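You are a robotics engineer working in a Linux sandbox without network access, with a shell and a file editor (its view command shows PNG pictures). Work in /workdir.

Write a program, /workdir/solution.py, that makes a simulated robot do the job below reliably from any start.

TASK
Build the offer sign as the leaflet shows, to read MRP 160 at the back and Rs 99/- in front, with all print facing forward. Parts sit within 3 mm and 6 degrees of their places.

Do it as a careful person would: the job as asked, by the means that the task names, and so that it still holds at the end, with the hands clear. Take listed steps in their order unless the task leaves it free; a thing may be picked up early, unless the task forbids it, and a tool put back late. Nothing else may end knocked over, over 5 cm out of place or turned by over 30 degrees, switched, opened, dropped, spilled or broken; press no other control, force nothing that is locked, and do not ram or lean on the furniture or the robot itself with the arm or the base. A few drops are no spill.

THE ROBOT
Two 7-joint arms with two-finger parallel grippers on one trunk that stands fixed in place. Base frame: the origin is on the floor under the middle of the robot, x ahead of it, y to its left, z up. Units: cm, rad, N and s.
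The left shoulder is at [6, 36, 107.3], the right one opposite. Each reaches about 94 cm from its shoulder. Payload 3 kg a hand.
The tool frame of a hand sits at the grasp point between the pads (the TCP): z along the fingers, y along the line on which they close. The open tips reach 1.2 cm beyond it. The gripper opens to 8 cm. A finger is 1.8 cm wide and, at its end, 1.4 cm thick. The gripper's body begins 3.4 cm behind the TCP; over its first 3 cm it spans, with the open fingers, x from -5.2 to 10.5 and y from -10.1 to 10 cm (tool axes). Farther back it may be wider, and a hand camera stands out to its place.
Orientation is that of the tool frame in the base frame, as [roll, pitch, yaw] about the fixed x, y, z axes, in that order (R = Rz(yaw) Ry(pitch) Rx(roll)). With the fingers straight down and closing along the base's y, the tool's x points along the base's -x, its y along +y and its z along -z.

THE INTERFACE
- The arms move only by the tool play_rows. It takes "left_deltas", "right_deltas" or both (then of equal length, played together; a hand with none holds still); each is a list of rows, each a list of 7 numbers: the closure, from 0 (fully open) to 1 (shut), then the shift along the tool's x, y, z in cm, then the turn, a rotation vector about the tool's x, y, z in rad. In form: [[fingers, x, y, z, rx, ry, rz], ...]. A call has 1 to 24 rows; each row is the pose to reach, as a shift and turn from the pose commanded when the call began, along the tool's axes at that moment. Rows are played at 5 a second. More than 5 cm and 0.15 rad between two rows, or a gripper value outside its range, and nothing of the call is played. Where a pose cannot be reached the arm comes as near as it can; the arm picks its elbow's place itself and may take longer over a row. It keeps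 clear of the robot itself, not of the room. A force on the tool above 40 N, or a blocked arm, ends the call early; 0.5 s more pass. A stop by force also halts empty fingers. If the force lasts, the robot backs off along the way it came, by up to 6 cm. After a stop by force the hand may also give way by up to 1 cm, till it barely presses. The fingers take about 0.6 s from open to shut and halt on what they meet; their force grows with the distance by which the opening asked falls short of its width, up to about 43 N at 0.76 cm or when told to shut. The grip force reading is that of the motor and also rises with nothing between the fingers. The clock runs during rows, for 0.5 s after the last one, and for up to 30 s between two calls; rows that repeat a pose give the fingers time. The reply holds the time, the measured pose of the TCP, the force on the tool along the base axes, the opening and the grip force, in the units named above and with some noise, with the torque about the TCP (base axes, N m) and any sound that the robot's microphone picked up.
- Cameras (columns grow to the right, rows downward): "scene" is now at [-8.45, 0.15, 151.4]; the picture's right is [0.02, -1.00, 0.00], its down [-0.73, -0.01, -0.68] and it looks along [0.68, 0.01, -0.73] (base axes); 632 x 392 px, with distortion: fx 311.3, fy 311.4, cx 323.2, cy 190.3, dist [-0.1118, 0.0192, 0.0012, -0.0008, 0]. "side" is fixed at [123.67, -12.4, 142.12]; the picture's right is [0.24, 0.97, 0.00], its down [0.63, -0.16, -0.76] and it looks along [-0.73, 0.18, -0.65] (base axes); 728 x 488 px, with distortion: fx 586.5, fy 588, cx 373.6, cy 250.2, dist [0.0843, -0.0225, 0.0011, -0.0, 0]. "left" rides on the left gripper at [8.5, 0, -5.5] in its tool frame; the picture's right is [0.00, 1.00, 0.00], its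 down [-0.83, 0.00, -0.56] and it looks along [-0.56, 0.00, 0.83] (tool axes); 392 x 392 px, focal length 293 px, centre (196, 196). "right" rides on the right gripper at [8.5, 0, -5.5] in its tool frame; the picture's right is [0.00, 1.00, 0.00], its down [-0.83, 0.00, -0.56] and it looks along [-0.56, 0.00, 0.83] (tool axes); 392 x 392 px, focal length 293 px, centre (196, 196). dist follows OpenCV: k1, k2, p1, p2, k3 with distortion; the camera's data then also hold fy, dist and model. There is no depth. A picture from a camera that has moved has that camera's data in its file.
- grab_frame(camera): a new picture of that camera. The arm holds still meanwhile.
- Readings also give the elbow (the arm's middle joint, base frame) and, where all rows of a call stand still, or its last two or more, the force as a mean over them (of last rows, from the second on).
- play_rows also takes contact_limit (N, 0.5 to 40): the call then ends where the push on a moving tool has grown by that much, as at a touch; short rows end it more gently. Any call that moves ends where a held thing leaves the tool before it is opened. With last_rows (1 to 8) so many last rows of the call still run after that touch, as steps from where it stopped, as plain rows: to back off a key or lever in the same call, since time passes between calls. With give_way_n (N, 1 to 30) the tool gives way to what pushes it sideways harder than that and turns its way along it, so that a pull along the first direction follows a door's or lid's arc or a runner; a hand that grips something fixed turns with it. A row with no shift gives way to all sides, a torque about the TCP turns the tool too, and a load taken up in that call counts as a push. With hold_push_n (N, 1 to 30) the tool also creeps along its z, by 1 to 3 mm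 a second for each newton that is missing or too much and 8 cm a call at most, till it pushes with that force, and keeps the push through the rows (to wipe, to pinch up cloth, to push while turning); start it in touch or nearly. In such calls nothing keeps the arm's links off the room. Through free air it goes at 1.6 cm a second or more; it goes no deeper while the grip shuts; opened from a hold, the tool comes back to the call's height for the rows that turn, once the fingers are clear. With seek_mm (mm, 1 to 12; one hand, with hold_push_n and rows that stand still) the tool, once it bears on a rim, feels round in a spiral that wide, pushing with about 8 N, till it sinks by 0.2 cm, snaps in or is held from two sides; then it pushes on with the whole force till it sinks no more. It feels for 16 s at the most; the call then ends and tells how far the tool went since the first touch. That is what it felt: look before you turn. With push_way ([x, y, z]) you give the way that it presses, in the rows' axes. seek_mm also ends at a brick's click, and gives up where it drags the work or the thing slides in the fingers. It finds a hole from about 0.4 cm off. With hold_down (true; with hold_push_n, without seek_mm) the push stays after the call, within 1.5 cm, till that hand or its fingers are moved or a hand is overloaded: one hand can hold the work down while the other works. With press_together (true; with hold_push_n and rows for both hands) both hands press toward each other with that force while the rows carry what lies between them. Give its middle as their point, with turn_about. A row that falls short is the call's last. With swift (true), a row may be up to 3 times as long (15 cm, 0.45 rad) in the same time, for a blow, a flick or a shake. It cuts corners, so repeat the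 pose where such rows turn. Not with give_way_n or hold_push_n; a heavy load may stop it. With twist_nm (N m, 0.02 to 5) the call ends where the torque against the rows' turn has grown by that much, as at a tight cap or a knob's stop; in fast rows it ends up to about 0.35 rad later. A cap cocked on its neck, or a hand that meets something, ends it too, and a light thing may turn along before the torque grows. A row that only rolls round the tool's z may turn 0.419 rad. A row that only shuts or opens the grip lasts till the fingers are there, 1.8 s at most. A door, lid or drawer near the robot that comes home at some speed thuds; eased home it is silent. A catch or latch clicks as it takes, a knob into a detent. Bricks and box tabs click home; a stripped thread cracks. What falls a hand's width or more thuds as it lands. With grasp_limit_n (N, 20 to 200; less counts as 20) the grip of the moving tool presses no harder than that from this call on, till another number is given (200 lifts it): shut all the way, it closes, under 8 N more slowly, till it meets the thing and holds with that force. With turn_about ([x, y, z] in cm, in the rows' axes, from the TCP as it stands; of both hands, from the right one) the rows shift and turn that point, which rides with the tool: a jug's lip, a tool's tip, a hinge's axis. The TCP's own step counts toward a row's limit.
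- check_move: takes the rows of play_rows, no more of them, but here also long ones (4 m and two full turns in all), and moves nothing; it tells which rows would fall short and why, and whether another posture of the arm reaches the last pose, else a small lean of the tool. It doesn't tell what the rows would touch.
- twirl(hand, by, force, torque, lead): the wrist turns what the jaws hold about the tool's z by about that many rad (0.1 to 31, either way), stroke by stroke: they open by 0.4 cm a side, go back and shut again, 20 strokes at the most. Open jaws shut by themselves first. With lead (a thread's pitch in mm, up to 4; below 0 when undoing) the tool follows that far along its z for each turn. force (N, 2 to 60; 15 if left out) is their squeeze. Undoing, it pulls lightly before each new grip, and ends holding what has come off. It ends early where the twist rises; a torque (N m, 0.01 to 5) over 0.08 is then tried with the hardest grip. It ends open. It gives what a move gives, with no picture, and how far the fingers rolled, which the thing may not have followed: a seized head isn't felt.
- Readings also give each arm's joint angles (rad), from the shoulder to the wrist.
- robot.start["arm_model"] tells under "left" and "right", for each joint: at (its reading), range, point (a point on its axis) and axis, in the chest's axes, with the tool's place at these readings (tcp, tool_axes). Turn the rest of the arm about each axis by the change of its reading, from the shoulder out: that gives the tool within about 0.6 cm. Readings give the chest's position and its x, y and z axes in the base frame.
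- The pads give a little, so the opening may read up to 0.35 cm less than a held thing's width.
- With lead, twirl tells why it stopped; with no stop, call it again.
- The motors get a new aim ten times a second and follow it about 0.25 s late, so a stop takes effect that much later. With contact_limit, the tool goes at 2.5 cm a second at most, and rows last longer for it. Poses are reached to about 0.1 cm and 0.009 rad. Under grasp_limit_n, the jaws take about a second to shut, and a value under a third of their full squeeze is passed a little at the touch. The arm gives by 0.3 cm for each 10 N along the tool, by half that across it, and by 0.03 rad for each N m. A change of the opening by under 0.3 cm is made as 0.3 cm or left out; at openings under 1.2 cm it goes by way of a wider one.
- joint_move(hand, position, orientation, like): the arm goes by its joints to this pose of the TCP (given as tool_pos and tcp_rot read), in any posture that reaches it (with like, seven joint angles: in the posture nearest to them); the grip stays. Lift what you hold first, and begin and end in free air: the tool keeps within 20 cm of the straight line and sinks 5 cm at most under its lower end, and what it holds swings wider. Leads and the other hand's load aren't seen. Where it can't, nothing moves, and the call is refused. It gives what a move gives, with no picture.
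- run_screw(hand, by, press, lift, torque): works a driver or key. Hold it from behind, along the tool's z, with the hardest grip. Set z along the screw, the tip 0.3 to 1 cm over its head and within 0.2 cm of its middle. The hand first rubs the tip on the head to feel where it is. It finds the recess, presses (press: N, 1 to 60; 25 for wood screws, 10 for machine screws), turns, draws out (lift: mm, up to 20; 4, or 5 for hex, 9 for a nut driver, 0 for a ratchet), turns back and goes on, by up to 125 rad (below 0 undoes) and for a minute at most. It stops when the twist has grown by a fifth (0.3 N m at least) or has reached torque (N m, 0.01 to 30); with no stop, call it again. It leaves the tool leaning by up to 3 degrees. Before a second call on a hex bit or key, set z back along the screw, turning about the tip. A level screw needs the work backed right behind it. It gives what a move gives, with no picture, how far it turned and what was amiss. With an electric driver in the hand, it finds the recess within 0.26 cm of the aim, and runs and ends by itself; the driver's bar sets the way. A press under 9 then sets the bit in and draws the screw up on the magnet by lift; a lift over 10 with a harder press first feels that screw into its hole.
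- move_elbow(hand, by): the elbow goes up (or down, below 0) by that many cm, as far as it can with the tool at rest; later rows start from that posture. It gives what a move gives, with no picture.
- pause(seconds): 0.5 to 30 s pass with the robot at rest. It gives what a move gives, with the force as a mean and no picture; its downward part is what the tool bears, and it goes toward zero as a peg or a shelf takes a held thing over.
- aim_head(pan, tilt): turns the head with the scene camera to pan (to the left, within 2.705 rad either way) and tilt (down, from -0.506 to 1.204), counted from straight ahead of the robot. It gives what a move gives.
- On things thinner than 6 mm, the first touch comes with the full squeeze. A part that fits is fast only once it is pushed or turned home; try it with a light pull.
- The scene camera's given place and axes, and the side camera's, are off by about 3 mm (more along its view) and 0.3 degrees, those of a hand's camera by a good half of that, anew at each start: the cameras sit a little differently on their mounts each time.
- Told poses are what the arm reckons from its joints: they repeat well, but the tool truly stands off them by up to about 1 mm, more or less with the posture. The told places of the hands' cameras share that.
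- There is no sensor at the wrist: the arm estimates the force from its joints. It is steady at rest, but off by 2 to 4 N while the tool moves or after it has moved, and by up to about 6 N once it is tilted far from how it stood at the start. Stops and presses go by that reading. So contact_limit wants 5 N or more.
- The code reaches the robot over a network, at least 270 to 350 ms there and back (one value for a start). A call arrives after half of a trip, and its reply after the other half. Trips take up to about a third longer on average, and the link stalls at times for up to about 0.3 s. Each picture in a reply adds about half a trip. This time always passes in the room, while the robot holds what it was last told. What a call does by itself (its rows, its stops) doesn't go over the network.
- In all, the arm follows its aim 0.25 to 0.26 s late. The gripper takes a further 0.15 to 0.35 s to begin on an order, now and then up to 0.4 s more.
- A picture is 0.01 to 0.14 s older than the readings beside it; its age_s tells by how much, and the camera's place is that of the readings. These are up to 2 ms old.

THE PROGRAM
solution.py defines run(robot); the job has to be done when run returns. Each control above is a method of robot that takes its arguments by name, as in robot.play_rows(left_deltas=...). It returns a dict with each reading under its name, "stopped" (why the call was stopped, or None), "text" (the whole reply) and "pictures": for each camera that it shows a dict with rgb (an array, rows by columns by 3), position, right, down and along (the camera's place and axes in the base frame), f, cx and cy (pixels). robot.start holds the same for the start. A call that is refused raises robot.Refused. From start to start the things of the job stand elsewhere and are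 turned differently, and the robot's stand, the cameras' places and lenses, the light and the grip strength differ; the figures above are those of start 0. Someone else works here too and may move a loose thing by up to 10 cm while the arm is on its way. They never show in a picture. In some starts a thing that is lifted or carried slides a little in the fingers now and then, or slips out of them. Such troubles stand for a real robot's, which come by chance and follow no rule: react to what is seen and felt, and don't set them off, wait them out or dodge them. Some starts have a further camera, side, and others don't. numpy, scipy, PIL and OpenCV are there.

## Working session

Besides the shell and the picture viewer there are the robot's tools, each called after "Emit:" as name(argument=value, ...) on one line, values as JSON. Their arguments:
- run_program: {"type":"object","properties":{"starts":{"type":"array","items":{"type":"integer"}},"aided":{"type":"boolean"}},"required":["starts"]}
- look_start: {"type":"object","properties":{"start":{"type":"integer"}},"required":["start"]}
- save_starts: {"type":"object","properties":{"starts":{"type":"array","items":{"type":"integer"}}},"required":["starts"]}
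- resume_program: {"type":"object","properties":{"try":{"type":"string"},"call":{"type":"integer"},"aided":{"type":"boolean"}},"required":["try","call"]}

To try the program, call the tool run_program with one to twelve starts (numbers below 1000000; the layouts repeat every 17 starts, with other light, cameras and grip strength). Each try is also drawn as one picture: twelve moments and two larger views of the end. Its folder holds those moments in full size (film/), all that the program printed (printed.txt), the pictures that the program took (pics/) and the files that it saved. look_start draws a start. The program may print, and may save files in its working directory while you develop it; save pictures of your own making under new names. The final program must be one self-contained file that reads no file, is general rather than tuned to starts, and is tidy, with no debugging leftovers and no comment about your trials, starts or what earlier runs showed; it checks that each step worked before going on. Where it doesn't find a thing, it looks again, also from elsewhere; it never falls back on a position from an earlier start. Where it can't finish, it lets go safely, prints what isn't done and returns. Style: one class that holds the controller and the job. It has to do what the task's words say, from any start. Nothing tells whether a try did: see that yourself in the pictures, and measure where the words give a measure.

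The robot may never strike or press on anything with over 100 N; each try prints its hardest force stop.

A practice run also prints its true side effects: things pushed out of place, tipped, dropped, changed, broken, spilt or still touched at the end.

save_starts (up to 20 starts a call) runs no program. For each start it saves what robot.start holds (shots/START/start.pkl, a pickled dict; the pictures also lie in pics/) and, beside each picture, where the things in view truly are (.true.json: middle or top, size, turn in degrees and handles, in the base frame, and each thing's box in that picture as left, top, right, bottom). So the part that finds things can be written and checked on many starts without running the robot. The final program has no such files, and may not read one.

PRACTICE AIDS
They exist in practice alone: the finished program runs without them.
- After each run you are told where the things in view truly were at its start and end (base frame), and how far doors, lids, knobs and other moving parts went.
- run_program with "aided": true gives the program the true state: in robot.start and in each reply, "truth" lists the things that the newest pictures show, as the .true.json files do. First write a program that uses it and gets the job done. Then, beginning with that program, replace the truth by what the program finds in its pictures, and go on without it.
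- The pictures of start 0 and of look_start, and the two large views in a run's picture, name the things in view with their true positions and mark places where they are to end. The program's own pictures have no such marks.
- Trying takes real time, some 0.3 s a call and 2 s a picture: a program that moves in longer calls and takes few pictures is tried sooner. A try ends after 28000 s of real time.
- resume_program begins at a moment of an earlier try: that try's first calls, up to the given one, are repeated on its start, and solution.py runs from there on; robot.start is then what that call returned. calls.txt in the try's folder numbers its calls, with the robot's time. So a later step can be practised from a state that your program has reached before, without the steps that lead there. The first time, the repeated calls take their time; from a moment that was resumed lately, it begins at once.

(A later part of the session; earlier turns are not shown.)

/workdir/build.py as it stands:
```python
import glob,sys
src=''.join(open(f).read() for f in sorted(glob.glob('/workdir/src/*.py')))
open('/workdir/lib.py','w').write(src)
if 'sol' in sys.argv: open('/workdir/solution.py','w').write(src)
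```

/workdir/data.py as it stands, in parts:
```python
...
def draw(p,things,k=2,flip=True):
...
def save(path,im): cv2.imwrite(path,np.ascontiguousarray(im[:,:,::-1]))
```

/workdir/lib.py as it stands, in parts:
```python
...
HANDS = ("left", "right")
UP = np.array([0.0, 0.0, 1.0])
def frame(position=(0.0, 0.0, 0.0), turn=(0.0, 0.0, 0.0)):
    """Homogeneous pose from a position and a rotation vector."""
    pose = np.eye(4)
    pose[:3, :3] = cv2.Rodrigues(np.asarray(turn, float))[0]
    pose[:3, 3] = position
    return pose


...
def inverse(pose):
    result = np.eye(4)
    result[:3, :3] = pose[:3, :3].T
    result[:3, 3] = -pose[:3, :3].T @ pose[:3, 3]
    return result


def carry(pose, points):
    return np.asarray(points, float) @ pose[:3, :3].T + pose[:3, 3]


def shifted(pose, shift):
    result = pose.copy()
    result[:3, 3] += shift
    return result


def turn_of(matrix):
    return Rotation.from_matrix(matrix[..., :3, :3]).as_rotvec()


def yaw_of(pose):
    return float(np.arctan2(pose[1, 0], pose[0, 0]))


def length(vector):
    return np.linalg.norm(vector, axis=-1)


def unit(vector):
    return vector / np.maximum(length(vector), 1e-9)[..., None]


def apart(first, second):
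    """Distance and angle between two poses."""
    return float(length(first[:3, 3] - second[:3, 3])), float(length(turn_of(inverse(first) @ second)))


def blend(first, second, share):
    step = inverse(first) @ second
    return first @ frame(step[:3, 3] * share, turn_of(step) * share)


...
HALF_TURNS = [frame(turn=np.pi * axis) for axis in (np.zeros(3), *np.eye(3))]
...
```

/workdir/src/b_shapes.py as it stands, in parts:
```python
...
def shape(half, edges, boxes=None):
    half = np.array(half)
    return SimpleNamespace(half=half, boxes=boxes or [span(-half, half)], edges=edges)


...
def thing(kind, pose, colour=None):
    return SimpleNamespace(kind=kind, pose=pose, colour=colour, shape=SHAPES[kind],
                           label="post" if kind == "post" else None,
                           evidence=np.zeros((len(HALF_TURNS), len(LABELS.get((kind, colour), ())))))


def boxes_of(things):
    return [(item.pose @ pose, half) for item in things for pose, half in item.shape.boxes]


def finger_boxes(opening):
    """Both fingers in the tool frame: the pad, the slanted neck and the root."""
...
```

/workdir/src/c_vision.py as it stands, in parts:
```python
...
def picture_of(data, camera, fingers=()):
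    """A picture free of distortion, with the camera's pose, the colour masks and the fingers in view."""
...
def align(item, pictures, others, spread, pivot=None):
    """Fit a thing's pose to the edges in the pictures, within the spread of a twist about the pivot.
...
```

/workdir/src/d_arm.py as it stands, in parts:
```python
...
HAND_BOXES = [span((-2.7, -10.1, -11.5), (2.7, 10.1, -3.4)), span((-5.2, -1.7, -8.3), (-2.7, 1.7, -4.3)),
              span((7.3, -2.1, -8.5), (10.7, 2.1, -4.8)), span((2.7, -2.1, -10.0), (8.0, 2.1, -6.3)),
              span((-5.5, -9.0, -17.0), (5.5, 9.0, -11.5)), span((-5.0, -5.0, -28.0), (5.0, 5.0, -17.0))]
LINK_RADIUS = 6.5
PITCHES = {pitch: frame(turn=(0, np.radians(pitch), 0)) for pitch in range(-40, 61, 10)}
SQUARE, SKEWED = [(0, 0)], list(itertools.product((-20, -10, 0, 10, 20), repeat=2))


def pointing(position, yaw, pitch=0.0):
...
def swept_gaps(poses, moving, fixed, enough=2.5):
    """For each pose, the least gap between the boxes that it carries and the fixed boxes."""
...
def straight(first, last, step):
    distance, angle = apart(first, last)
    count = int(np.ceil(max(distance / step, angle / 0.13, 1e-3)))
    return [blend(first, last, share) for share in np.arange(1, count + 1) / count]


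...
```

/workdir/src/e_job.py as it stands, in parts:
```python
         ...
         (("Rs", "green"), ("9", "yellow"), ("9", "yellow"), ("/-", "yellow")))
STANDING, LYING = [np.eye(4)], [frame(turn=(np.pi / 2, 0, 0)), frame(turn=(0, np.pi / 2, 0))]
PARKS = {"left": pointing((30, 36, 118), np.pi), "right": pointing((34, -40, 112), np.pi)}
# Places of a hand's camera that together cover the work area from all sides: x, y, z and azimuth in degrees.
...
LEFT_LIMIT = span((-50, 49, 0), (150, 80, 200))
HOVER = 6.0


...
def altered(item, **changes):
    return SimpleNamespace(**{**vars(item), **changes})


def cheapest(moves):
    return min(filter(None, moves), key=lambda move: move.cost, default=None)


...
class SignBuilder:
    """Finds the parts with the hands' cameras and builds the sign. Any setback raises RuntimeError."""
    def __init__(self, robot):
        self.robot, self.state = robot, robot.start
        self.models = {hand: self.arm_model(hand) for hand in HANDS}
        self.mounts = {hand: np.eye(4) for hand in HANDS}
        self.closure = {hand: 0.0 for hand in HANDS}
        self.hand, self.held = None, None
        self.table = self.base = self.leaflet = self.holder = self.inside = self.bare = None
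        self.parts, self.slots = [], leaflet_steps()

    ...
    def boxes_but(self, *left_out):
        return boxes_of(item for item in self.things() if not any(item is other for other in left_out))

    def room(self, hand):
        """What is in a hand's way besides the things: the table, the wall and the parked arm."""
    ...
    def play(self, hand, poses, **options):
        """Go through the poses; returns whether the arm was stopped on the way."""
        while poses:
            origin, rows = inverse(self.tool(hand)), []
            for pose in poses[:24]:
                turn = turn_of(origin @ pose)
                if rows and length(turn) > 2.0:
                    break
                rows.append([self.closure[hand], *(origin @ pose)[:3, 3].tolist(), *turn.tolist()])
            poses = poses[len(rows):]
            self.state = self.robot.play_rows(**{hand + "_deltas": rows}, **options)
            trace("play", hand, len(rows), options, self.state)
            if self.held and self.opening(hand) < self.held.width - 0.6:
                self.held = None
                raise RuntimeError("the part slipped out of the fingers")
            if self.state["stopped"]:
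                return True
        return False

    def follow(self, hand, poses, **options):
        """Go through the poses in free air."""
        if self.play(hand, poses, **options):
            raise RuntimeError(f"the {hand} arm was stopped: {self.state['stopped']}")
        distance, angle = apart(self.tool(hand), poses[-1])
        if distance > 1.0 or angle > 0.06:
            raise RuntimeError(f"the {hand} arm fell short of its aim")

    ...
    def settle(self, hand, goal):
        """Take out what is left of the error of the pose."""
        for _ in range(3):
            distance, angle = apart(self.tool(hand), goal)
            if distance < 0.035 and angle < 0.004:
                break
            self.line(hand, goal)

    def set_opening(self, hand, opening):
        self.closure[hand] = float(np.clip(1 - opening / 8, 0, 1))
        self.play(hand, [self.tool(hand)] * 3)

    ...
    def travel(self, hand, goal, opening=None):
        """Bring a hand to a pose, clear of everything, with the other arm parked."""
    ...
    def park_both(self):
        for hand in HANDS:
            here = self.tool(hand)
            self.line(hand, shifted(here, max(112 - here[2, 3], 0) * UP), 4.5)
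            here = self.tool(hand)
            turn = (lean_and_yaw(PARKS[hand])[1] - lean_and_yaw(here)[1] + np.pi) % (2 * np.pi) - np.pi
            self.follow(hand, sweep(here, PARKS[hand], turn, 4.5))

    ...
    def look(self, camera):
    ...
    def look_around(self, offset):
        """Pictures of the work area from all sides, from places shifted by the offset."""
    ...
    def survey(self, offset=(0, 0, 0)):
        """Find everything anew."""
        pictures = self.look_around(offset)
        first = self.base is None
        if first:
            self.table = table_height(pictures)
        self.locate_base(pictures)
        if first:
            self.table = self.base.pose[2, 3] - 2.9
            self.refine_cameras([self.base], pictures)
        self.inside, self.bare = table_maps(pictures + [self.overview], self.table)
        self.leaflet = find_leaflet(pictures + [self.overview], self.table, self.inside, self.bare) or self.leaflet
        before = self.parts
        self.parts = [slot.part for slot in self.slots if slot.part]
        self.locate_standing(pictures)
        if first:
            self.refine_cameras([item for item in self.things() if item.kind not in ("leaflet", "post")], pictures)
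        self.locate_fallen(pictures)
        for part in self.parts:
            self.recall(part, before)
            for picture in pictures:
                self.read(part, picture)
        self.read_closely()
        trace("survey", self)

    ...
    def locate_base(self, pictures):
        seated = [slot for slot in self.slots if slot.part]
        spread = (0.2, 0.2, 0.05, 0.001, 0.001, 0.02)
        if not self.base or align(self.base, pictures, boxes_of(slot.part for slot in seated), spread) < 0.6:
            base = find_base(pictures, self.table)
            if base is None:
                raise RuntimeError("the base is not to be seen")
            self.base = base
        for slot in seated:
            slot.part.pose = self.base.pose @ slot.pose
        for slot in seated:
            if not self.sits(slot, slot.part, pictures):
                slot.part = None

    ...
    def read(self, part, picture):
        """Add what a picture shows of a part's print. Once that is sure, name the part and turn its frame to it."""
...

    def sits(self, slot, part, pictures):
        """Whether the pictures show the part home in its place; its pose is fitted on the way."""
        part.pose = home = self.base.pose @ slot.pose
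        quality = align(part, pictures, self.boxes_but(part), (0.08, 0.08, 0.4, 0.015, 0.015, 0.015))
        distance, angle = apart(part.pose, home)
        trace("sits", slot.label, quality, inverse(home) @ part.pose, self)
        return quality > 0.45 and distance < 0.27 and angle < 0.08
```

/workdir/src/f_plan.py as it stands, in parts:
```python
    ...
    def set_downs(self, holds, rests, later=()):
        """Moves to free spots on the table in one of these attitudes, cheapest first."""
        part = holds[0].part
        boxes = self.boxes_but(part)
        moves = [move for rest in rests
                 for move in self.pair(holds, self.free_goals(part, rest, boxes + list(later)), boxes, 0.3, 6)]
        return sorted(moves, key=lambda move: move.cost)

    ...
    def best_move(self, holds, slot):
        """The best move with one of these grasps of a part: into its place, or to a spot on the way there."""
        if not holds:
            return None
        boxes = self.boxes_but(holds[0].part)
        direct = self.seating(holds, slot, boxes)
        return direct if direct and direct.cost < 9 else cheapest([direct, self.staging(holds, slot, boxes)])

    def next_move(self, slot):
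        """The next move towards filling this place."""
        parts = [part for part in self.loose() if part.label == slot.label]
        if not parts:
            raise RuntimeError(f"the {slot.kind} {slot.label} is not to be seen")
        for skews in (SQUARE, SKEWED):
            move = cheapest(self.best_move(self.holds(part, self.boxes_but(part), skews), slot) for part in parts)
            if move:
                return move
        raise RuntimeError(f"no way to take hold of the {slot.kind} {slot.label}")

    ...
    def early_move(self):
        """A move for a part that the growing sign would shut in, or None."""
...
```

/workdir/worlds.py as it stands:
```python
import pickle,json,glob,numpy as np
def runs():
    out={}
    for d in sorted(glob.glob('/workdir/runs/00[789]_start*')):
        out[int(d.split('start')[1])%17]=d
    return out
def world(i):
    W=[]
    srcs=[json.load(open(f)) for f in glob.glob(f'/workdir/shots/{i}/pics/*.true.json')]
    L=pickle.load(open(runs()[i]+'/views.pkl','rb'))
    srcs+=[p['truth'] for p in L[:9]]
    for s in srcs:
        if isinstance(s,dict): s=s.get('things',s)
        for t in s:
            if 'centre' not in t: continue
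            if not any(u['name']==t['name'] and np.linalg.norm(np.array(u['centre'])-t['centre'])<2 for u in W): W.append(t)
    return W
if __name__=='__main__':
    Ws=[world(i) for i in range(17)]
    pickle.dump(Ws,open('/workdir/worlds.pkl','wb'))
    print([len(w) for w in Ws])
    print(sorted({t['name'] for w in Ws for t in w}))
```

```bash
cd /workdir && cat > src/g_hand.py <<'E'
    # Handling

    def confirm(self, part, picture, spread):
        """Fit a part's pose to a picture; it has to be about where it was thought to be."""
        seen = altered(part)
        quality = align(seen, [picture], self.boxes_but(part), spread)
        trace("confirm", seen, quality, part.pose)
        if quality < (0.35 if part.kind == "post" else 0.5):
            raise RuntimeError(f"the {part.kind} {part.label} is not where it should be")
        part.pose = seen.pose

    def finger_room(self, pose, width, part):
        """The widest useful opening that the neighbours leave at this pose."""
        gap = swept_gaps(pose[None], finger_boxes(width), self.boxes_but(part))[0]
        return min(width + float(np.clip(2 * (gap - 0.4), 0.5, 1.4)), 8.0)

    def pick(self, move):
        """Take hold of a part and lift it clear; returns the hold as it turned out."""
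        hand, part = move.hand, move.part
        opening = self.finger_room(part.pose @ move.grasp, move.width, part)
        self.travel(hand, shifted(part.pose @ move.grasp, HOVER * UP), opening)
        spread = (0.15, 0.15, 0.02, 0.002, 0.002, 0.001 if part.kind == "post" else 0.1 / part.shape.half[0])
        for height in (2.0, 0.0):
            self.confirm(part, self.look(hand), spread)
            goal = shifted(part.pose @ move.grasp, height * UP)
            self.follow(hand, straight(self.tool(hand), goal, 1.0), contact_limit=8)
        self.confirm(part, self.look(hand), spread)
        found = inverse(self.tool(hand)) @ part.pose
        square, width = between_pads(part, found)
        self.set_opening(hand, 0.0)
        if not width - 0.45 < self.opening(hand) < move.width + 0.3:
            raise RuntimeError(f"the fingers missed the {part.kind} {part.label}")
        self.held = SimpleNamespace(part=part, pose=square, width=self.opening(hand))
        self.line(hand, shifted(self.tool(hand), (3.5 if part.kind == "post" else 1.5) * UP), 1.0)
        cocked = [blend(found, square, share) for share in (0.0, 0.5)] if self.opening(hand) > width + 0.05 else []
        self.measure_hold(self.look(hand), cocked)
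        return altered(move, grasp=inverse(self.held.pose), width=max(width, self.opening(hand)), cost=0.0, slot=None)

    def measure_hold(self, picture, cocked=()):
        """Fit the held part's pose in the hand, which changes when it slides."""
        tool, part, fits = self.tool(self.hand), self.held.part, []
        steady, slid, askew = ((0.06, 0.04, 0.06, 0.005, 0.015, 0.005), (0.3, 0.04, 0.5, 0.005, 0.15, 0.005),
                               (0.15, 0.1, 0.15, 0.07, 0.05, 0.07))
        for pose, spread, doubt in [(self.held.pose, steady, 0.0), (self.held.pose, slid, 0.08),
                                    *((pose, askew, 0.0) for pose in cocked)]:
            seen = altered(part, pose=tool @ pose)
            fits.append((align(seen, [picture], self.boxes_but(part), spread, tool) - doubt, inverse(tool) @ seen.pose))
        quality, pose = max(fits, key=lambda fit: fit[0])
        trace("hold", altered(part, pose=tool @ pose), [fit[0] for fit in fits], tool @ self.held.pose)
        if quality > 0.3:
            self.held.pose = pose

    def base_in(self, picture, slot):
        """The base's pose as this picture shows it, fitted around one place."""
        seen, boxes = altered(self.base), self.boxes_but(self.base, self.held and self.held.part)
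        if self.held:
            boxes += boxes_of([altered(self.held.part, pose=self.tool(self.hand) @ self.held.pose)])
        pivot = frame(carry(self.base.pose, slot.pose[:3, 3] * (1, 1, 0)))
        quality = align(seen, [picture], boxes, (0.12, 0.12, 0.04, 0.001, 0.001, 0.008), pivot)
        trace("base", seen, quality, self.base.pose)
        if quality < 0.4:
            raise RuntimeError("the base is not where it should be")
        return seen.pose

    def insert(self, move):
        """Steer the held part over its place by sight and lower it in as far as the hand has room."""
        hand, slot = move.hand, move.slot
        place = inverse(self.base.pose) @ move.goal
        for _ in range(3):
            for _ in range(2):
                picture = self.look(hand)
                self.measure_hold(picture)
                home = self.base_in(picture, slot) @ place @ inverse(self.held.pose)
                self.settle(hand, shifted(home, (slot.depth + 0.5) * UP))
            shorts = np.arange(-0.1, slot.depth - 0.3, 0.1)
            poses = np.array([shifted(home, short * UP) for short in shorts])
            clear = swept_gaps(poses, HAND_BOXES + finger_boxes(self.held.width), self.boxes_but(move.part)) > 0.1
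            if not clear.any():
                raise RuntimeError(f"no room for the hand at the place of the {slot.kind} {slot.label}")
            goal = poses[clear.argmax()]
            self.play(hand, straight(self.tool(hand), goal, 0.3), contact_limit=10)
            trace("inserted", self.tool(hand)[2, 3] - home[2, 3], shorts[clear.argmax()])
            if self.tool(hand)[2, 3] < goal[2, 3] + 0.35:
                return
            self.line(hand, shifted(home, (slot.depth + 1.0) * UP), 1.0)
        raise RuntimeError(f"the {slot.kind} {slot.label} does not go in")

    def lower(self, move):
        """Lower the held part till it bears on the table."""
        self.measure_hold(self.look(move.hand))
        goal = move.goal @ inverse(self.held.pose)
        self.line(move.hand, shifted(goal, 1.0 * UP))
        self.play(move.hand, straight(self.tool(move.hand), shifted(goal, -0.1 * UP), 0.3), contact_limit=7)

    def release(self, hand):
        """Open the fingers and draw the hand straight up."""
        part, self.held = self.held and self.held.part, None
        self.set_opening(hand, self.finger_room(self.tool(hand), self.opening(hand), part))
        rise = min(HOVER, self.table + 25 - self.tool(hand)[2, 3])
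        if rise > 0:
            self.line(hand, shifted(self.tool(hand), rise * UP), 1.0)

    def put(self, move):
        """Bring the held part to the goal of the move, let go and see that it stands there."""
        hand, part, slot = move.hand, move.part, move.slot
        self.travel(hand, shifted(move.goal, ((slot.depth if slot else 0) + 2.5) * UP) @ inverse(self.held.pose))
        self.insert(move) if slot else self.lower(move)
        part.pose = move.goal
        self.release(hand)
        picture = self.look(hand)
        if slot is None:
            self.confirm(part, picture, (0.15, 0.15, 0.02, 0.002, 0.002, 0.1 / part.shape.half.max()))
        elif self.sits(slot, part, [picture], self.base_in(picture, slot)):
            slot.part = part
        else:
            raise RuntimeError(f"the {slot.kind} {slot.label} does not sit in its place")

    def carry_out(self, move, slot=None):
        """Make a move; if the part lies otherwise in the fingers than planned, choose its goal anew."""
        trace("move", move)
        hold = self.pick(move)
        distance, angle = apart(hold.grasp, move.grasp)
        if distance > 0.3 or angle > 0.06:
            move = self.best_move([hold], slot) if slot else cheapest(self.set_downs([hold], [rest_of(move.goal)]))
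            if move is None:
                raise RuntimeError(f"the {hold.part.kind} {hold.part.label} lies badly in the fingers")
            trace("move", move)
        self.put(move)

    def free_hand(self):
        """After a setback: set down what the hand holds, and draw the hand back."""
        if self.hand is None:
            return
        if not self.held:
            self.release(self.hand)
            return
        hold = SimpleNamespace(part=self.held.part, hand=self.hand, grasp=inverse(self.held.pose),
                               width=self.held.width, slot=None, cost=0.0)
        for rests in (STANDING, [rest_of(hold.part.pose)], LYING):
            for move in self.set_downs([hold], rests)[:1]:
                self.put(move)
                return
        self.let_go()

    def let_go(self):
        """Lower what the hand holds straight down till it bears on something, and let go of it."""
        here = self.tool(self.hand)
        self.play(self.hand, straight(here, shifted(here, (self.table + 1 - here[2, 3]) * UP), 1.0), contact_limit=7)
        self.release(self.hand)

    # The job

    def assemble(self):
        for _ in self.slots:
            move = self.early_move()
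            if move is None:
                break
            self.carry_out(move)
        for slot in self.slots:
            for _ in range(5):
                if not slot.part:
                    self.carry_out(self.next_move(slot), slot)
            if not slot.part:
                raise RuntimeError(f"the {slot.kind} {slot.label} does not get to its place")

    def build(self):
        """Work till the sign stands; after each setback look at everything anew, from other places."""
        for offset in OFFSETS:
            try:
                self.free_hand()
                self.survey(offset)
                self.assemble()
                break
            except (RuntimeError, self.robot.Refused) as setback:
                print(f"Setback: {setback}.")
                trace("setback", setback)
        try:
            if self.held:
                self.let_go()
            if self.hand:
                self.travel(self.hand, PARKS[self.hand], 8.0)
        except (RuntimeError, self.robot.Refused) as setback:
            print(f"The arm is not back at rest: {setback}.")
        missing = [f"{slot.kind} {slot.label}" for slot in self.slots if not slot.part]
        print(f"Not in place: {', '.join(missing)}." if missing else "The sign is built.")


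def run(robot):
    SignBuilder(robot).build()
E
cat >> src/d_arm.py <<'E'


def between_pads(part, pose):
    """A part's pose in the tool frame once the pads have squared it, and its width between them."""
    line = pose[1, :3]
    if part.kind == "post":
        normal, width = unit(line * (1, 1, 0)), 1.2
    else:
        index = np.argmax(np.abs(line))
        normal, width = np.eye(3)[index] * np.sign(line[index]), 2 * part.shape.half[index]
    axis = np.cross(pose[:3, :3] @ normal, (0, 1, 0))
    square = frame(turn=unit(axis) * np.arcsin(length(axis))) @ pose
    square[1, 3] = 0
    return square, width


def rest_of(pose):
    """The attitude of resting on the face that is lowest in this pose."""
    index = np.argmax(np.abs(pose[2, :3]))
    return min(RESTS, key=lambda rest: -rest[2, index] * pose[2, index])
E
python - <<'E'
s=open('/workdir/src/d_arm.py').read()
s=s.replace('''LINK_RADIUS = 6.5
''','''LINK_RADIUS = 6.5
STANDING = [np.eye(4)]
LYING = [frame(turn=np.pi / 2 * np.array(axis)) for axis in ((0, 1, 0), (0, -1, 0), (1, 0, 0), (-1, 0, 0))]
RESTS = STANDING + LYING + [HALF_TURNS[1]]
''')
open('/workdir/src/d_arm.py','w').write(s)
s=open('/workdir/src/e_job.py').read()
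s=s.replace('''STANDING, LYING = [np.eye(4)], [frame(turn=(np.pi / 2, 0, 0)), frame(turn=(0, np.pi / 2, 0))]
''','')
s=s.replace('''HOVER = 6.0
''','''OFFSETS = [(0, 0, 0), (-2, 2, -3), (2, -2, -3), (-2, -2, 2), (2, 2, -5)] * 3
HOVER = 6.0
''')
s=s.replace('''self.inside = self.bare = None''','''self.overview = self.inside = self.bare = None''')
s=s.replace('''        pictures = self.look_around(offset)
        first = self.base is None
''','''        if self.overview is None:
            self.park_both()
            self.state = self.robot.aim_head(pan=0.12, tilt=0.85)
            self.overview = self.look("scene")
        pictures = self.look_around(offset)
        first = self.base is None
''')
s=s.replace('''            if self.held and self.opening(hand) < self.held.width - 0.6:
                self.held = None''','''            lost = "left the tool" in str(self.state["stopped"])
            if self.held and (lost or self.opening(hand) < self.held.width - 0.9):
                self.held = None''')
s=s.replace('''            if not self.sits(slot, slot.part, pictures):''','''            if not self.sits(slot, slot.part, pictures, self.base.pose):''')
s=s.replace('''    def sits(self, slot, part, pictures):''','''    def sits(self, slot, part, pictures, base):''').replace('part.pose = home = self.base.pose @ slot.pose','part.pose = home = base @ slot.pose')
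s=s.replace('''trace("sits", slot.label, quality, inverse(home) @ part.pose, self)''','''trace("sits", part, quality, home)''')
open('/workdir/src/e_job.py','w').write(s)
E
cat > src/z_dev.py <<'E'


import pickle, time, traceback
DEV = SimpleNamespace(truth={}, log=None, t=0, meta=[], B=None, n=0)
NAMES = {'1': 'one', '6': 'six', '0': 'zero', '8': 'eight', '9': 'nine', '5': 'five', '/-': 'stroke', 'MRP': 'red', 'Rs': 'green word', 'BLEACH': 'header', 'post': 'sign post'}


def say(*args):
    if DEV.log:
        print('%6.1f' % DEV.t, *args, file=DEV.log, flush=True)


def fmt(v, n=2):
    return '[' + ' '.join('%.*f' % (n, x) for x in np.ravel(v)) + ']'


def versus(item):
    name = NAMES.get(item.label) or {'base': 'sign base', 'holder': 'holder', 'leaflet': 'leaflet'}.get(item.kind) or item.colour
    ts = [t for t in DEV.truth if name in t['name'] and (item.kind != 'post' or 'holder' not in t['name'])]
    if not ts:
        return ''
    t = min(ts, key=lambda t: length(np.array(t['centre']) - item.pose[:3, 3]))
    return 'err %s yaw %.1f tilt %.1f/%s' % (fmt(item.pose[:3, 3] - t['centre']), (np.degrees(yaw_of(item.pose)) - t['yaw'] + 180) % 360 - 180, np.degrees(np.arccos(np.clip(item.pose[2, 2], -1, 1))), t['tilt'])


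def change(a, b):
    return fmt(a[:3, 3] - b[:3, 3]) + fmt(np.degrees(turn_of(a @ inverse(b))), 1)


def trace(kind, *a):
    if not DEV.log:
        return
    if kind in ('play', 'joint_move'):
        hand, n, options, st = a
        DEV.t = st['t']
        say('  .', kind, hand[0], n, options or '', fmt(st[hand + '_tool_pos']), 'o%.2f' % st[hand + '_opening'], 'F' + fmt(st[hand + '_wrist_force'], 0), 'q' + fmt(st[hand + '_joint angles'], 1), st['stopped'] or '', st.get('heard') or '')
    elif kind == 'candidate':
        say('  . cand', a[0].kind, a[0].colour, fmt(a[0].pose[:3, 3], 1), 's%.2f q%.2f' % a[1:3])
    elif kind in ('confirm', 'hold', 'base', 'sits'):
        say(' ', kind, a[0].label or '', 'q' + fmt(a[1]), 'moved', change(a[0].pose, a[2]), versus(a[0]))
    elif kind == 'survey':
        B = a[0]
        say('SURVEY table %.2f' % B.table, *(h + change(B.mounts[h], np.eye(4)) for h in HANDS))
        for item in B.things():
            say('   ', item.kind, item.colour or '', item.label, fmt(item.pose[:3, 3], 1), versus(item))
    elif kind == 'move':
        m = a[0]
        say('MOVE', m.part.label, m.hand, 'to slot' if m.slot else 'to table ' + fmt(m.goal[:3, 3], 1), 'w%.2f cost %.1f' % (m.width, m.cost), 'lean %.0f->%.0f' % tuple(np.degrees(np.arccos(np.clip(-(p @ m.grasp)[2, 2], -1, 1))) for p in (m.part.pose, m.goal)))
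    elif kind == 'setback':
        say('SETBACK', a[0], '<-', ' '.join('%s:%d' % (f.name, f.lineno) for f in traceback.extract_tb(a[0].__traceback__)))
        snapshot()
    else:
        say(' ', kind, *(fmt(x) if not isinstance(x, str) else x for x in a))


def keep(picture, reply, builder):
    if reply.get('truth'):
        names = {t['name'] for t in reply['truth']}
        DEV.truth = reply['truth'] + [t for t in DEV.truth if t['name'] not in names]
    data = {k: v for k, v in reply['pictures'][picture.camera].items() if k != 'rgb'}
    held = builder.held and (builder.held.part.kind, builder.held.part.colour, builder.held.pose)
    DEV.meta.append(dict(data, camera=picture.camera, pose=picture.pose, fingers=picture.fingers, truth=reply.get('truth'), held=held, t=DEV.t,
                         tool=builder.tool(picture.camera) if picture.camera in HANDS else None,
                         things=[(i.kind, i.colour, i.label, i.pose) for i in builder.things()]))
    say('  . picture', len(DEV.meta) - 1)
    return picture


def snapshot():
    pickle.dump(DEV.meta, open('meta.pkl', 'wb'))


def run(robot):
    DEV.log = open('log.txt', 'w')
    DEV.B = SignBuilder(robot)
    try:
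        DEV.B.build()
    finally:
        snapshot()
        say('END')
E
python build.py sol && python -c "import solution"
```

```text
(no output)
```

Emit:
run_program(starts=[9], aided=true)

```text
start 9: the program ran to its end; ended at 326 s after 194 calls; force stops 0; side effects: none; picture: runs/010_start9/film.png
truly, at the start (base frame, cm): sign base middle [52.8, 2.1, 76.9], turned 0.0 degrees; red word block middle [71.4, -2.1, 76.3], turned 44.0 degrees; white one block middle [31.7, -7.3, 76.3], turned -179.0 degrees; white six block middle [74.4, 26.0, 76.3], turned 6.0 degrees; white zero block middle [37.8, -13.8, 76.3], turned -148.0 degrees; green word block middle [58.2, -7.4, 76.3], turned -165.0 degrees; yellow nine block middle [66.5, -1.3, 76.3], turned 50.0 degrees; yellow nine block middle [29.2, -15.4, 76.3], turned -86.0 degrees; yellow stroke block middle [38.1, -9.2, 76.3], turned 22.0 degrees; sign post middle [60.4, 13.0, 79.3], turned -95.0 degrees; sign post middle [65.2, 12.6, 79.3], turned -95.0 degrees; sign header middle [41.4, 12.0, 77.1], turned 6.0 degrees; sign leaflet middle [49.2, 32.8, 87.3], turned 2.0 degrees; yellow five block middle [67.5, 3.5, 76.3], turned -2.0 degrees; white eight block middle [38.2, -3.5, 76.3], turned -4.0 degrees; post holder middle [62.8, 12.8, 75.5], turned 85.0 degrees
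truly, at the end (base frame, cm): sign base middle [52.8, 2.1, 76.9], turned 0.0 degrees; red word block middle [46.2, 2.6, 80.9], turned 0.0 degrees; white one block middle [50.6, 2.6, 80.9], turned 0.0 degrees; white six block middle [55.0, 2.6, 80.9], turned 0.0 degrees; white zero block middle [59.4, 2.6, 80.9], turned 0.0 degrees; green word block middle [46.2, -2.0, 77.1], turned 0.0 degrees; yellow nine block middle [66.5, -1.3, 76.3], turned 50.0 degrees; yellow nine block middle [29.2, -15.4, 76.3], turned -86.0 degrees; yellow stroke block middle [38.1, -9.2, 76.3], turned 22.0 degrees; sign post middle [60.4, 13.0, 79.3], turned -95.0 degrees; sign post middle [65.2, 12.6, 79.3], turned -95.0 degrees; sign header middle [41.4, 12.0, 77.1], turned 6.0 degrees; white eight block middle [38.2, -3.5, 76.3], turned -4.0 degrees; yellow five block middle [67.5, 3.5, 76.3], turned -2.0 degrees; post holder middle [62.8, 12.8, 75.5], turned 85.0 degrees; sign leaflet middle [49.2, 32.8, 87.3], turned 2.0 degrees
Setback: the block Rs does not go in.
Setback: no clear way for the right arm.
Setback: no clear way for the right arm.
Setback: no clear way for the right arm.
Setback: no clear way for the right arm.
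Setback: no clear way for the right arm.
Setback: no clear way for the right arm.
Setback: no clear way for the right arm.
Setback: no clear way for the right arm.
Setback: no clear way for the right arm.
Setback: no clear way for the right arm.
Setback: no clear way for the right arm.
Setback: no clear way for the right arm.
Setback: no clear way for the right arm.
Setback: no clear way for the right arm.
The arm is not back at rest: no clear way for the right arm.
Not in place: block Rs, block 9, block 9, block /-, post post, post post, header BLEACH.
```

```bash
cd /workdir; grep -v ' \. ' runs/010_start9/log.txt | cut -c1-170 | head -90; grep -n -A32 'MOVE Rs' runs/010_start9/log.txt | cut -c1-200 | tail -16
```

```text
  99.3 SURVEY table 74.03 left[-0.17 0.01 -0.07][-0.1 -0.0 0.0] right[-0.12 0.07 0.11][-0.1 -0.0 -0.1]
  99.3     base  None [52.8 2.2 76.9] err [-0.01 0.07 0.03] yaw 0.0 tilt 0.1/0
  99.3     leaflet  None [49.2 32.6 87.3] err [-0.04 -0.16 -0.03] yaw 0.0 tilt 0.0/0
  99.3     holder  None [62.8 12.9 75.6] err [-0.01 0.08 0.07] yaw -0.1 tilt 0.0/0
  99.3     header green BLEACH [41.3 12.1 77.2] err [-0.06 0.06 0.05] yaw 0.2 tilt 0.1/0
  99.3     block red MRP [71.3 -2.0 76.3] err [-0.07 0.05 0.02] yaw 0.2 tilt 0.0/0
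  99.3     block green Rs [58.2 -7.4 76.3] err [-0.03 0.04 0.05] yaw -0.0 tilt 0.0/0
  99.3     block white 8 [38.2 -3.5 76.3] err [-0.03 0.01 0.03] yaw 0.4 tilt 0.0/0
  99.3     block white 6 [74.3 26.1 76.4] err [-0.07 0.06 0.06] yaw -0.2 tilt 0.0/0
  99.3     block white 0 [37.8 -13.8 76.3] err [-0.04 0.05 0.03] yaw -0.0 tilt 0.0/0
  99.3     block white 1 [31.7 -7.3 76.3] err [-0.03 -0.01 0.03] yaw -0.3 tilt 0.0/0
  99.3     block yellow 9 [66.5 -1.2 76.4] err [-0.03 0.07 0.06] yaw -0.1 tilt 0.0/0
  99.3     block yellow 5 [67.5 3.5 76.3] err [-0.03 0.03 0.05] yaw -0.5 tilt 0.0/0
  99.3     block yellow /- [38.0 -9.2 76.3] err [-0.14 0.03 0.03] yaw -0.2 tilt 0.0/0
  99.3     block yellow 9 [29.2 -15.3 76.3] err [-0.03 0.06 0.04] yaw -0.2 tilt 0.0/0
  99.3     post grey post [65.3 12.7 79.3] err [0.06 0.08 0.03] yaw 179.9 tilt 0.0/0
  99.3     post grey post [60.5 13.1 79.3] err [0.07 0.10 0.03] yaw 179.9 tilt 0.0/0
  99.3 MOVE MRP left to slot w2.80 cost 1.2 lean 0->0
 103.8   confirm MRP q[1.00] moved [0.00 -0.05 -0.00][0.0 -0.0 -0.7] err [-0.06 0.00 0.02] yaw -0.5 tilt 0.0/0
 106.8   confirm MRP q[0.93] moved [0.02 -0.01 -0.00][0.0 -0.0 0.4] err [-0.04 -0.00 0.02] yaw -0.0 tilt 0.0/0
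 108.9   confirm MRP q[0.97] moved [-0.01 -0.00 0.00][0.0 -0.0 0.0] err [-0.05 -0.01 0.02] yaw -0.0 tilt 0.0/0
 112.5   hold MRP q[0.99 0.91] moved [-0.02 -0.04 0.01][-0.1 -0.0 0.0] err [0.04 0.00 0.09] yaw 0.0 tilt 0.1/0
 116.5   hold MRP q[1.00 0.91] moved [-0.02 -0.02 0.01][-0.1 -0.0 0.0] err [-0.05 -0.02 0.03] yaw 0.0 tilt 0.5/0
 116.5   base  q[0.96] moved [-0.04 -0.05 -0.02][0.0 0.0 0.1] err [-0.05 0.02 0.01] yaw 0.1 tilt 0.1/0
 120.1   hold MRP q[0.98 0.92] moved [0.02 0.02 -0.03][0.2 -0.0 -0.0] err [-0.03 -0.03 -0.01] yaw 0.0 tilt 0.4/0
 120.1   base  q[0.89] moved [-0.02 -0.06 -0.00][0.0 -0.0 0.1] err [-0.03 0.01 0.03] yaw 0.2 tilt 0.1/0
 125.7   inserted [0.95] [-0.10]
 127.0   hold MRP q[0.99 0.92] moved [-0.04 -0.02 0.00][-0.1 0.0 0.0] err [-0.08 -0.01 0.02] yaw 0.5 tilt 0.4/1
 127.0   base  q[0.91] moved [-0.05 -0.04 -0.03][0.0 0.0 0.1] err [-0.06 0.04 0.01] yaw 0.1 tilt 0.1/0
 130.6   hold MRP q[0.99 0.92] moved [-0.01 -0.00 0.03][0.1 0.0 0.0] err [-0.11 -0.04 -0.01] yaw 0.0 tilt 0.3/0
 130.6   base  q[0.95] moved [-0.03 -0.03 0.01][0.0 -0.0 0.1] err [-0.04 0.05 0.05] yaw 0.1 tilt 0.1/0
 136.1   inserted [0.93] [-0.10]
 137.3   hold MRP q[0.97 0.91] moved [-0.01 0.01 -0.02][0.1 0.0 -0.0] err [-0.03 0.04 0.06] yaw 0.3 tilt 0.2/0
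 137.3   base  q[0.94] moved [-0.04 -0.02 -0.01][0.0 0.0 0.1] err [-0.05 0.05 0.03] yaw 0.1 tilt 0.1/0
 140.9   hold MRP q[1.00 0.92] moved [0.02 -0.01 0.02][-0.0 -0.0 -0.0] err [-0.04 -0.04 0.00] yaw 0.3 tilt 0.2/0
 140.9   base  q[0.91] moved [-0.04 -0.05 -0.01][0.0 -0.0 0.0] err [-0.05 0.03 0.02] yaw 0.0 tilt 0.1/0
 146.6   inserted [0.03] [-0.10]
 150.5   base  q[0.98] moved [-0.04 -0.04 -0.02][0.0 0.0 0.0] err [-0.05 0.03 0.02] yaw 0.1 tilt 0.1/0
 150.5   sits MRP q[0.94] moved [0.03 0.00 -0.03][-0.0 0.2 -0.0] err [-0.03 -0.02 -0.02] yaw 0.1 tilt 0.1/0
 150.5 MOVE 1 left to slot w1.80 cost 1.1 lean 0->0
 154.6   confirm 1 q[0.98] moved [-0.01 0.03 0.00][-0.0 -0.0 0.1] err [-0.05 0.03 0.03] yaw -0.2 tilt 0.0/0
 157.5   confirm 1 q[0.99] moved [0.03 -0.01 0.00][0.0 0.0 0.2] err [-0.01 0.02 0.03] yaw 0.0 tilt 0.0/0
 159.7   confirm 1 q[0.99] moved [0.02 -0.02 0.00][0.0 -0.0 -0.6] err [0.00 0.00 0.04] yaw -0.6 tilt 0.0/0
 163.2   hold 1 q[1.00 0.92] moved [-0.02 0.01 -0.01][0.0 0.1 -0.0] err [-0.07 0.00 0.04] yaw 0.2 tilt 0.1/0
 171.8   hold 1 q[0.91 0.92] moved [-0.16 0.02 0.06][-0.0 -0.3 0.0] err [-0.07 0.05 0.10] yaw -0.0 tilt 0.3/0
 171.8   base  q[0.94] moved [-0.10 -0.03 -0.01][0.0 -0.0 -0.1] err [-0.11 0.04 0.02] yaw -0.1 tilt 0.1/0
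 175.4   hold 1 q[1.00 0.92] moved [0.00 -0.01 -0.01][-0.0 -0.0 -0.0] err [-0.08 0.00 0.07] yaw -0.4 tilt 0.2/1
 175.4   base  q[0.90] moved [-0.09 -0.03 -0.02][0.0 -0.0 -0.2] err [-0.10 0.04 0.01] yaw -0.2 tilt 0.1/0
 181.0   inserted [0.08] [-0.10]
 185.3   base  q[0.91] moved [0.03 -0.04 -0.02][0.0 -0.0 -0.2] err [0.02 0.04 0.02] yaw -0.2 tilt 0.1/0
 185.3   sits 1 q[1.00] moved [-0.01 -0.02 0.18][0.1 0.0 -0.0] err [0.00 -0.02 0.20] yaw -0.2 tilt 0.1/0
 185.3 MOVE 6 left to slot w1.80 cost 3.4 lean 20->20
 193.3   confirm 6 q[1.00] moved [0.02 0.00 0.00][-0.0 -0.0 1.0] err [-0.05 0.06 0.06] yaw 0.8 tilt 0.0/0
 196.4   confirm 6 q[0.87] moved [-0.01 0.02 -0.00][-0.0 -0.0 0.7] err [-0.05 0.09 0.06] yaw 1.6 tilt 0.0/0
 198.4   confirm 6 q[0.96] moved [-0.02 -0.04 -0.00][-0.0 -0.0 -1.1] err [-0.07 0.04 0.06] yaw 0.4 tilt 0.0/0
 201.8   hold 6 q[0.85 0.79] moved [-0.03 -0.01 -0.01][-0.0 0.1 0.0] err [-0.09 0.04 0.05] yaw -0.5 tilt 0.2/0
 207.5   hold 6 q[0.93 0.85] moved [-0.04 0.01 -0.02][0.0 0.1 -0.0] err [-0.07 0.06 0.04] yaw -0.0 tilt 0.4/0
 207.5   base  q[0.90] moved [-0.10 -0.00 -0.03][0.0 -0.0 -0.0] err [-0.11 0.07 0.01] yaw 0.0 tilt 0.1/0
 211.2   hold 6 q[0.98 0.90] moved [0.01 0.02 0.01][-0.0 -0.2 -0.0] err [-0.09 0.06 0.10] yaw -0.2 tilt 0.5/0
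 211.2   base  q[0.85] moved [-0.11 0.01 -0.02][0.0 -0.0 0.0] err [-0.12 0.08 0.01] yaw 0.0 tilt 0.1/0
 217.0   inserted [0.05] [-0.10]
 220.9   base  q[0.86] moved [-0.05 -0.02 -0.03][0.0 0.0 -0.0] err [-0.06 0.05 0.01] yaw -0.0 tilt 0.1/0
 220.9   sits 6 q[1.00] moved [-0.01 0.00 0.02][-0.2 -0.2 0.1] err [-0.08 0.01 0.03] yaw 0.1 tilt 0.4/0
 220.9 MOVE 0 left to slot w1.80 cost 1.8 lean 0->0
 224.2   confirm 0 q[1.00] moved [-0.00 0.04 0.00][-0.0 -0.0 -0.3] err [-0.04 0.09 0.03] yaw -0.3 tilt 0.0/0
 227.3   confirm 0 q[0.95] moved [0.03 -0.00 0.00][0.0 0.0 0.1] err [-0.01 0.09 0.03] yaw -0.2 tilt 0.0/0
 229.4   confirm 0 q[1.00] moved [-0.01 -0.00 -0.00][-0.0 0.0 0.3] err [-0.02 0.08 0.03] yaw 0.1 tilt 0.0/0
 233.0   hold 0 q[1.00 0.92] moved [0.01 0.06 0.04][0.1 -0.2 -0.0] err [-0.01 0.07 0.08] yaw -0.2 tilt 0.2/0
 242.2   hold 0 q[0.97 0.92] moved [-0.04 0.04 0.01][0.1 0.3 0.0] err [-0.01 -0.02 0.11] yaw 0.1 tilt 0.4/0
 242.2   base  q[0.96] moved [-0.06 -0.04 -0.03][0.0 -0.0 -0.1] err [-0.07 0.04 0.00] yaw -0.0 tilt 0.1/0
 245.8   hold 0 q[0.97 0.89] moved [-0.01 -0.00 -0.02][0.0 0.1 -0.0] err [-0.00 0.00 0.11] yaw 0.1 tilt 0.1/1
 245.8   base  q[0.87] moved [-0.07 -0.03 -0.03][0.0 -0.0 -0.0] err [-0.08 0.04 0.00] yaw 0.0 tilt 0.1/0
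 248.4   inserted [0.08] [-0.10]
 252.2   base  q[0.97] moved [-0.06 0.00 -0.01][0.0 -0.0 -0.1] err [-0.07 0.07 0.02] yaw -0.1 tilt 0.1/0
 252.2   sits 0 q[0.97] moved [0.01 -0.01 0.05][-0.2 0.0 -0.1] err [-0.07 0.01 0.08] yaw -0.2 tilt 0.2/0
 252.2 MOVE Rs right to slot w2.80 cost 3.1 lean 10->10
 263.6   confirm Rs q[0.92] moved [-0.00 -0.00 -0.00][-0.0 -0.0 -0.6] err [-0.03 0.04 0.04] yaw -0.6 tilt 0.0/0
 266.5   confirm Rs q[1.00] moved [-0.05 -0.01 -0.00][-0.0 -0.0 0.7] err [-0.08 0.03 0.04] yaw 0.0 tilt 0.0/0
 268.6   confirm Rs q[1.00] moved [-0.01 0.00 -0.00][-0.0 -0.0 -0.3] err [-0.09 0.03 0.04] yaw -0.2 tilt 0.0/0
 272.2   hold Rs q[0.60 0.52] moved [-0.02 0.02 -0.00][0.2 0.1 -0.0] err [-0.04 0.10 1.57] yaw 0.1 tilt 0.3/0
 280.8   hold Rs q[0.62 0.58] moved [0.05 0.00 -0.01][-0.1 -0.1 -0.0] err [0.04 -0.03 1.49] yaw 0.3 tilt 0.2/0
 280.8   base  q[0.88] moved [0.08 0.05 0.02][-0.0 -0.0 -0.2] err [0.07 0.12 0.05] yaw -0.1 tilt 0.1/0
 284.4   hold Rs q[0.41 0.43] moved [-0.01 0.00 -0.14][2.3 -0.0 0.0] err [0.07 -0.03 1.36] yaw -0.3 tilt 2.3/0
 284.4   base  q[0.81] moved [0.06 0.05 0.00][-0.0 -0.0 -0.1] err [0.05 0.12 0.04] yaw -0.1 tilt 0.1/0
 289.7   inserted [1.37] [-0.10]
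 290.8   hold Rs q[0.40 0.48] moved [0.02 -0.08 -0.16][2.6 -0.0 0.0] err [0.11 -0.10 1.22] yaw -0.1 tilt 2.0/0
 290.8   base  q[0.86] moved [0.09 0.05 0.00][-0.0 -0.0 -0.2] err [0.08 0.12 0.04] yaw -0.1 tilt 0.1/0
 293.3   hold Rs q[0.36 0.17] moved [0.00 0.00 -0.00][0.0 0.0 0.0] err [0.06 -0.09 1.24] yaw -0.1 tilt 0.1/2
 293.3   base  q[0.90] moved [0.07 0.04 0.00][-0.0 -0.0 -0.1] err [0.06 0.11 0.04] yaw -0.1 tilt 0.1/0
 298.6   inserted [1.20] [-0.10]
266- 280.8   . play r 14  [46.17 -1.98 82.32] o2.72 F[1 1 2] q[0.9 0.4 -0.2 2.3 0.6 0.4 1.8]  
267- 280.8   . picture 51
268- 280.8   hold Rs q[0.62 0.58] moved [0.05 0.00 -0.01][-0.1 -0.1 -0.0] err [0.04 -0.03 1.49] yaw 0.3 tilt 0.2/0
269- 280.8   base  q[0.88] moved [0.08 0.05 0.02][-0.0 -0.0 -0.2] err [0.07 0.12 0.05] yaw -0.1 tilt 0.1/0
270- 282.4   . play r 1  [46.20 -1.96 80.31] o2.72 F[0 0 2] q[0.9 0.4 -0.1 2.3 0.6 0.3 1.7]  
271- 283.4   . play r 1  [46.18 -1.95 80.18] o2.72 F[0 1 1] q[0.9 0.4 -0.2 2.3 0.6 0.3 1.7]  
272- 284.4   . play r 1  [46.21 -1.98 80.32] o2.72 F[0 1 -1] q[0.9 0.4 -0.1 2.3 0.6 0.3 1.7]  
273- 284.4   . picture 52
274- 284.4   hold Rs q[0.41 0.43] moved [-0.01 0.00 -0.14][2.3 -0.0 0.0] err [0.07 -0.03 1.36] yaw -0.3 tilt 2.3/0
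275- 284.4   base  q[0.81] moved [0.06 0.05 0.00][-0.0 -0.0 -0.1] err [0.05 0.12 0.04] yaw -0.1 tilt 0.1/0
276- 286.0   . play r 1  [46.19 -1.87 80.42] o2.72 F[1 5 0] q[0.9 0.4 -0.2 2.3 0.6 0.4 1.8]  
277- 287.0   . play r 1  [46.17 -1.82 80.33] o2.72 F[1 3 1] q[0.9 0.4 -0.2 2.3 0.6 0.4 1.8]  
278- 288.0   . play r 1  [46.16 -1.88 80.43] o2.72 F[1 6 -1] q[0.9 0.4 -0.2 2.3 0.6 0.4 1.8]  
279- 289.7   . play r 7 {'contact_limit': 10} [46.16 -1.94 80.06] o2.72 F[0 3 2] q[0.9 0.4 -0.2 2.3 0.6 0.3 1.8] stopped in row 4 (right hand): the force on the tool changed by as much as was asked; t
280- 289.7   inserted [1.37] [-0.10]
281- 290.8   . play r 1  [46.23 -1.98 80.83] o2.72 F[-0 2 -0] q[1.0 0.4 -0.2 2.3 0.5 0.4 1.8]  
```

```bash
cd /workdir && cat > rv.py <<'E'
# rv.py RUN idx... : view pictures of a run with the model overlaid ; load(run,i)
from data import *
import sys,glob,os
def metas(run):
    d=glob.glob('runs/%s*'%run)[0]; M=pickle.load(open(d+'/meta.pkl','rb'))
    fs=sorted((f for f in glob.glob(d+'/pics/*.png') if not os.path.basename(f).startswith('000')),key=lambda f:int(os.path.basename(f).split('_')[0]))[-len(M):]
    for m,f in zip(M,fs): m['file']=f
    return M
def load(m):
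    p=picture_of(dict(m,rgb=cv2.imread(m['file'])[:,:,::-1]),m['camera'],m['fingers']); p.pose=m['pose']; return p
def things(m):
    out=[]
    for k,c,l,T in m['things']:
        t=thing(k,T,c); t.label=l; out.append(t)
    if m['held']: out.append(thing(m['held'][0],m['tool']@m['held'][2],m['held'][1]))
    return out
if __name__=='__main__':
    M=metas(sys.argv[1]); ims=[]
    for a in sys.argv[2:]:
        m=M[int(a.rstrip('n'))]; ims.append(cv2.resize(draw(load(m),[] if a.endswith('n') else [t for t in things(m) if t.kind!='leaflet'],2),(520,520),interpolation=cv2.INTER_AREA))
    n=min(3,len(ims)) if len(ims)!=4 else 2
    while len(ims)%n: ims.append(ims[0]*0)
    save('v/a.png',np.vstack([np.hstack(ims[i:i+n]) for i in range(0,len(ims),n)]))
E
python rv.py 010 49 50 51; grep -A14 'MOVE Rs' runs/010_start9/log.txt | cut -c1-200; grep -B8 -m2 SETBACK runs/010_start9/log.txt | cut -c1-220
```

```text
 252.2 MOVE Rs right to slot w2.80 cost 3.1 lean 10->10
 256.7   . play l 15  [41.53 22.44 106.32] o3.15 F[-1 -0 -1] q[0.3 -0.5 0.0 2.6 0.0 1.0 -0.9]  
 259.5   . play l 10  [30.15 36.10 117.95] o3.15 F[-1 -0 1] q[-0.1 -1.0 0.1 2.6 0.0 1.6 -0.1]  
 263.6   . play r 16  [58.08 -7.35 83.71] o4.20 F[1 -0 -0] q[0.4 0.5 0.1 2.0 -0.3 0.7 -1.0]  
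 263.6   . picture 47
 263.6   confirm Rs q[0.92] moved [-0.00 -0.00 -0.00][-0.0 -0.0 -0.6] err [-0.03 0.04 0.04] yaw -0.6 tilt 0.0/0
 266.5   . play r 4 {'contact_limit': 8} [58.21 -7.35 79.71] o4.20 F[1 0 2] q[0.4 0.6 0.1 2.0 -0.4 0.6 -1.0]  
 266.5   . picture 48
 266.5   confirm Rs q[1.00] moved [-0.05 -0.01 -0.00][-0.0 -0.0 0.7] err [-0.08 0.03 0.04] yaw 0.0 tilt 0.0/0
 268.6   . play r 2 {'contact_limit': 8} [58.14 -7.40 77.75] o4.20 F[2 0 1] q[0.4 0.6 0.1 2.0 -0.4 0.6 -1.0]  
 268.6   . picture 49
 268.6   confirm Rs q[1.00] moved [-0.01 0.00 -0.00][-0.0 -0.0 -0.3] err [-0.09 0.03 0.04] yaw -0.2 tilt 0.0/0
 271.0   . play r 3  [58.14 -7.39 77.76] o2.80 F[2 0 1] q[0.4 0.6 0.1 2.0 -0.4 0.6 -1.0]  
 272.2   . play r 2  [58.09 -7.36 79.28] o2.81 F[1 1 -0] q[0.4 0.6 0.1 2.0 -0.4 0.6 -1.0]  
 272.2   . picture 50
 303.4   hold Rs q[0.27 0.17] moved [-0.00 0.00 -0.00][-0.0 0.0 0.0] err [0.09 -0.09 1.24] yaw -0.1 tilt 0.3/2
 303.4   base  q[0.87] moved [0.05 0.06 0.00][-0.0 0.0 -0.0] err [0.04 0.14 0.04] yaw -0.0 tilt 0.1/0
 305.1   . play r 1  [46.15 -1.74 80.53] o2.72 F[1 2 -0] q[1.0 0.4 -0.3 2.3 0.5 0.4 1.9]  
 306.1   . play r 1  [46.13 -1.72 80.52] o2.72 F[1 2 0] q[1.0 0.4 -0.3 2.3 0.5 0.4 1.9]  
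 307.1   . play r 1  [46.13 -1.74 80.50] o2.72 F[1 2 -0] q[1.0 0.4 -0.3 2.3 0.5 0.4 1.9]  
 308.8   . play r 6 {'contact_limit': 10} [46.21 -1.73 80.04] o2.72 F[2 0 1] q[1.0 0.4 -0.2 2.3 0.5 0.4 1.9] stopped in row 4 (right hand): the force on the tool changed by as much as was asked; the commanded pose now li
 308.8   inserted [1.21] [-0.10]
 309.9   . play r 1  [46.09 -1.74 81.02] o2.72 F[2 1 -0] q[1.0 0.4 -0.3 2.3 0.5 0.4 1.9]  
 309.9 SETBACK the block Rs does not go in <- build:1457 assemble:1447 carry_out:1413 put:1392 insert:1371
 309.9 SETBACK no clear way for the right arm <- build:1455 free_hand:1426 put:1391 travel:942
```

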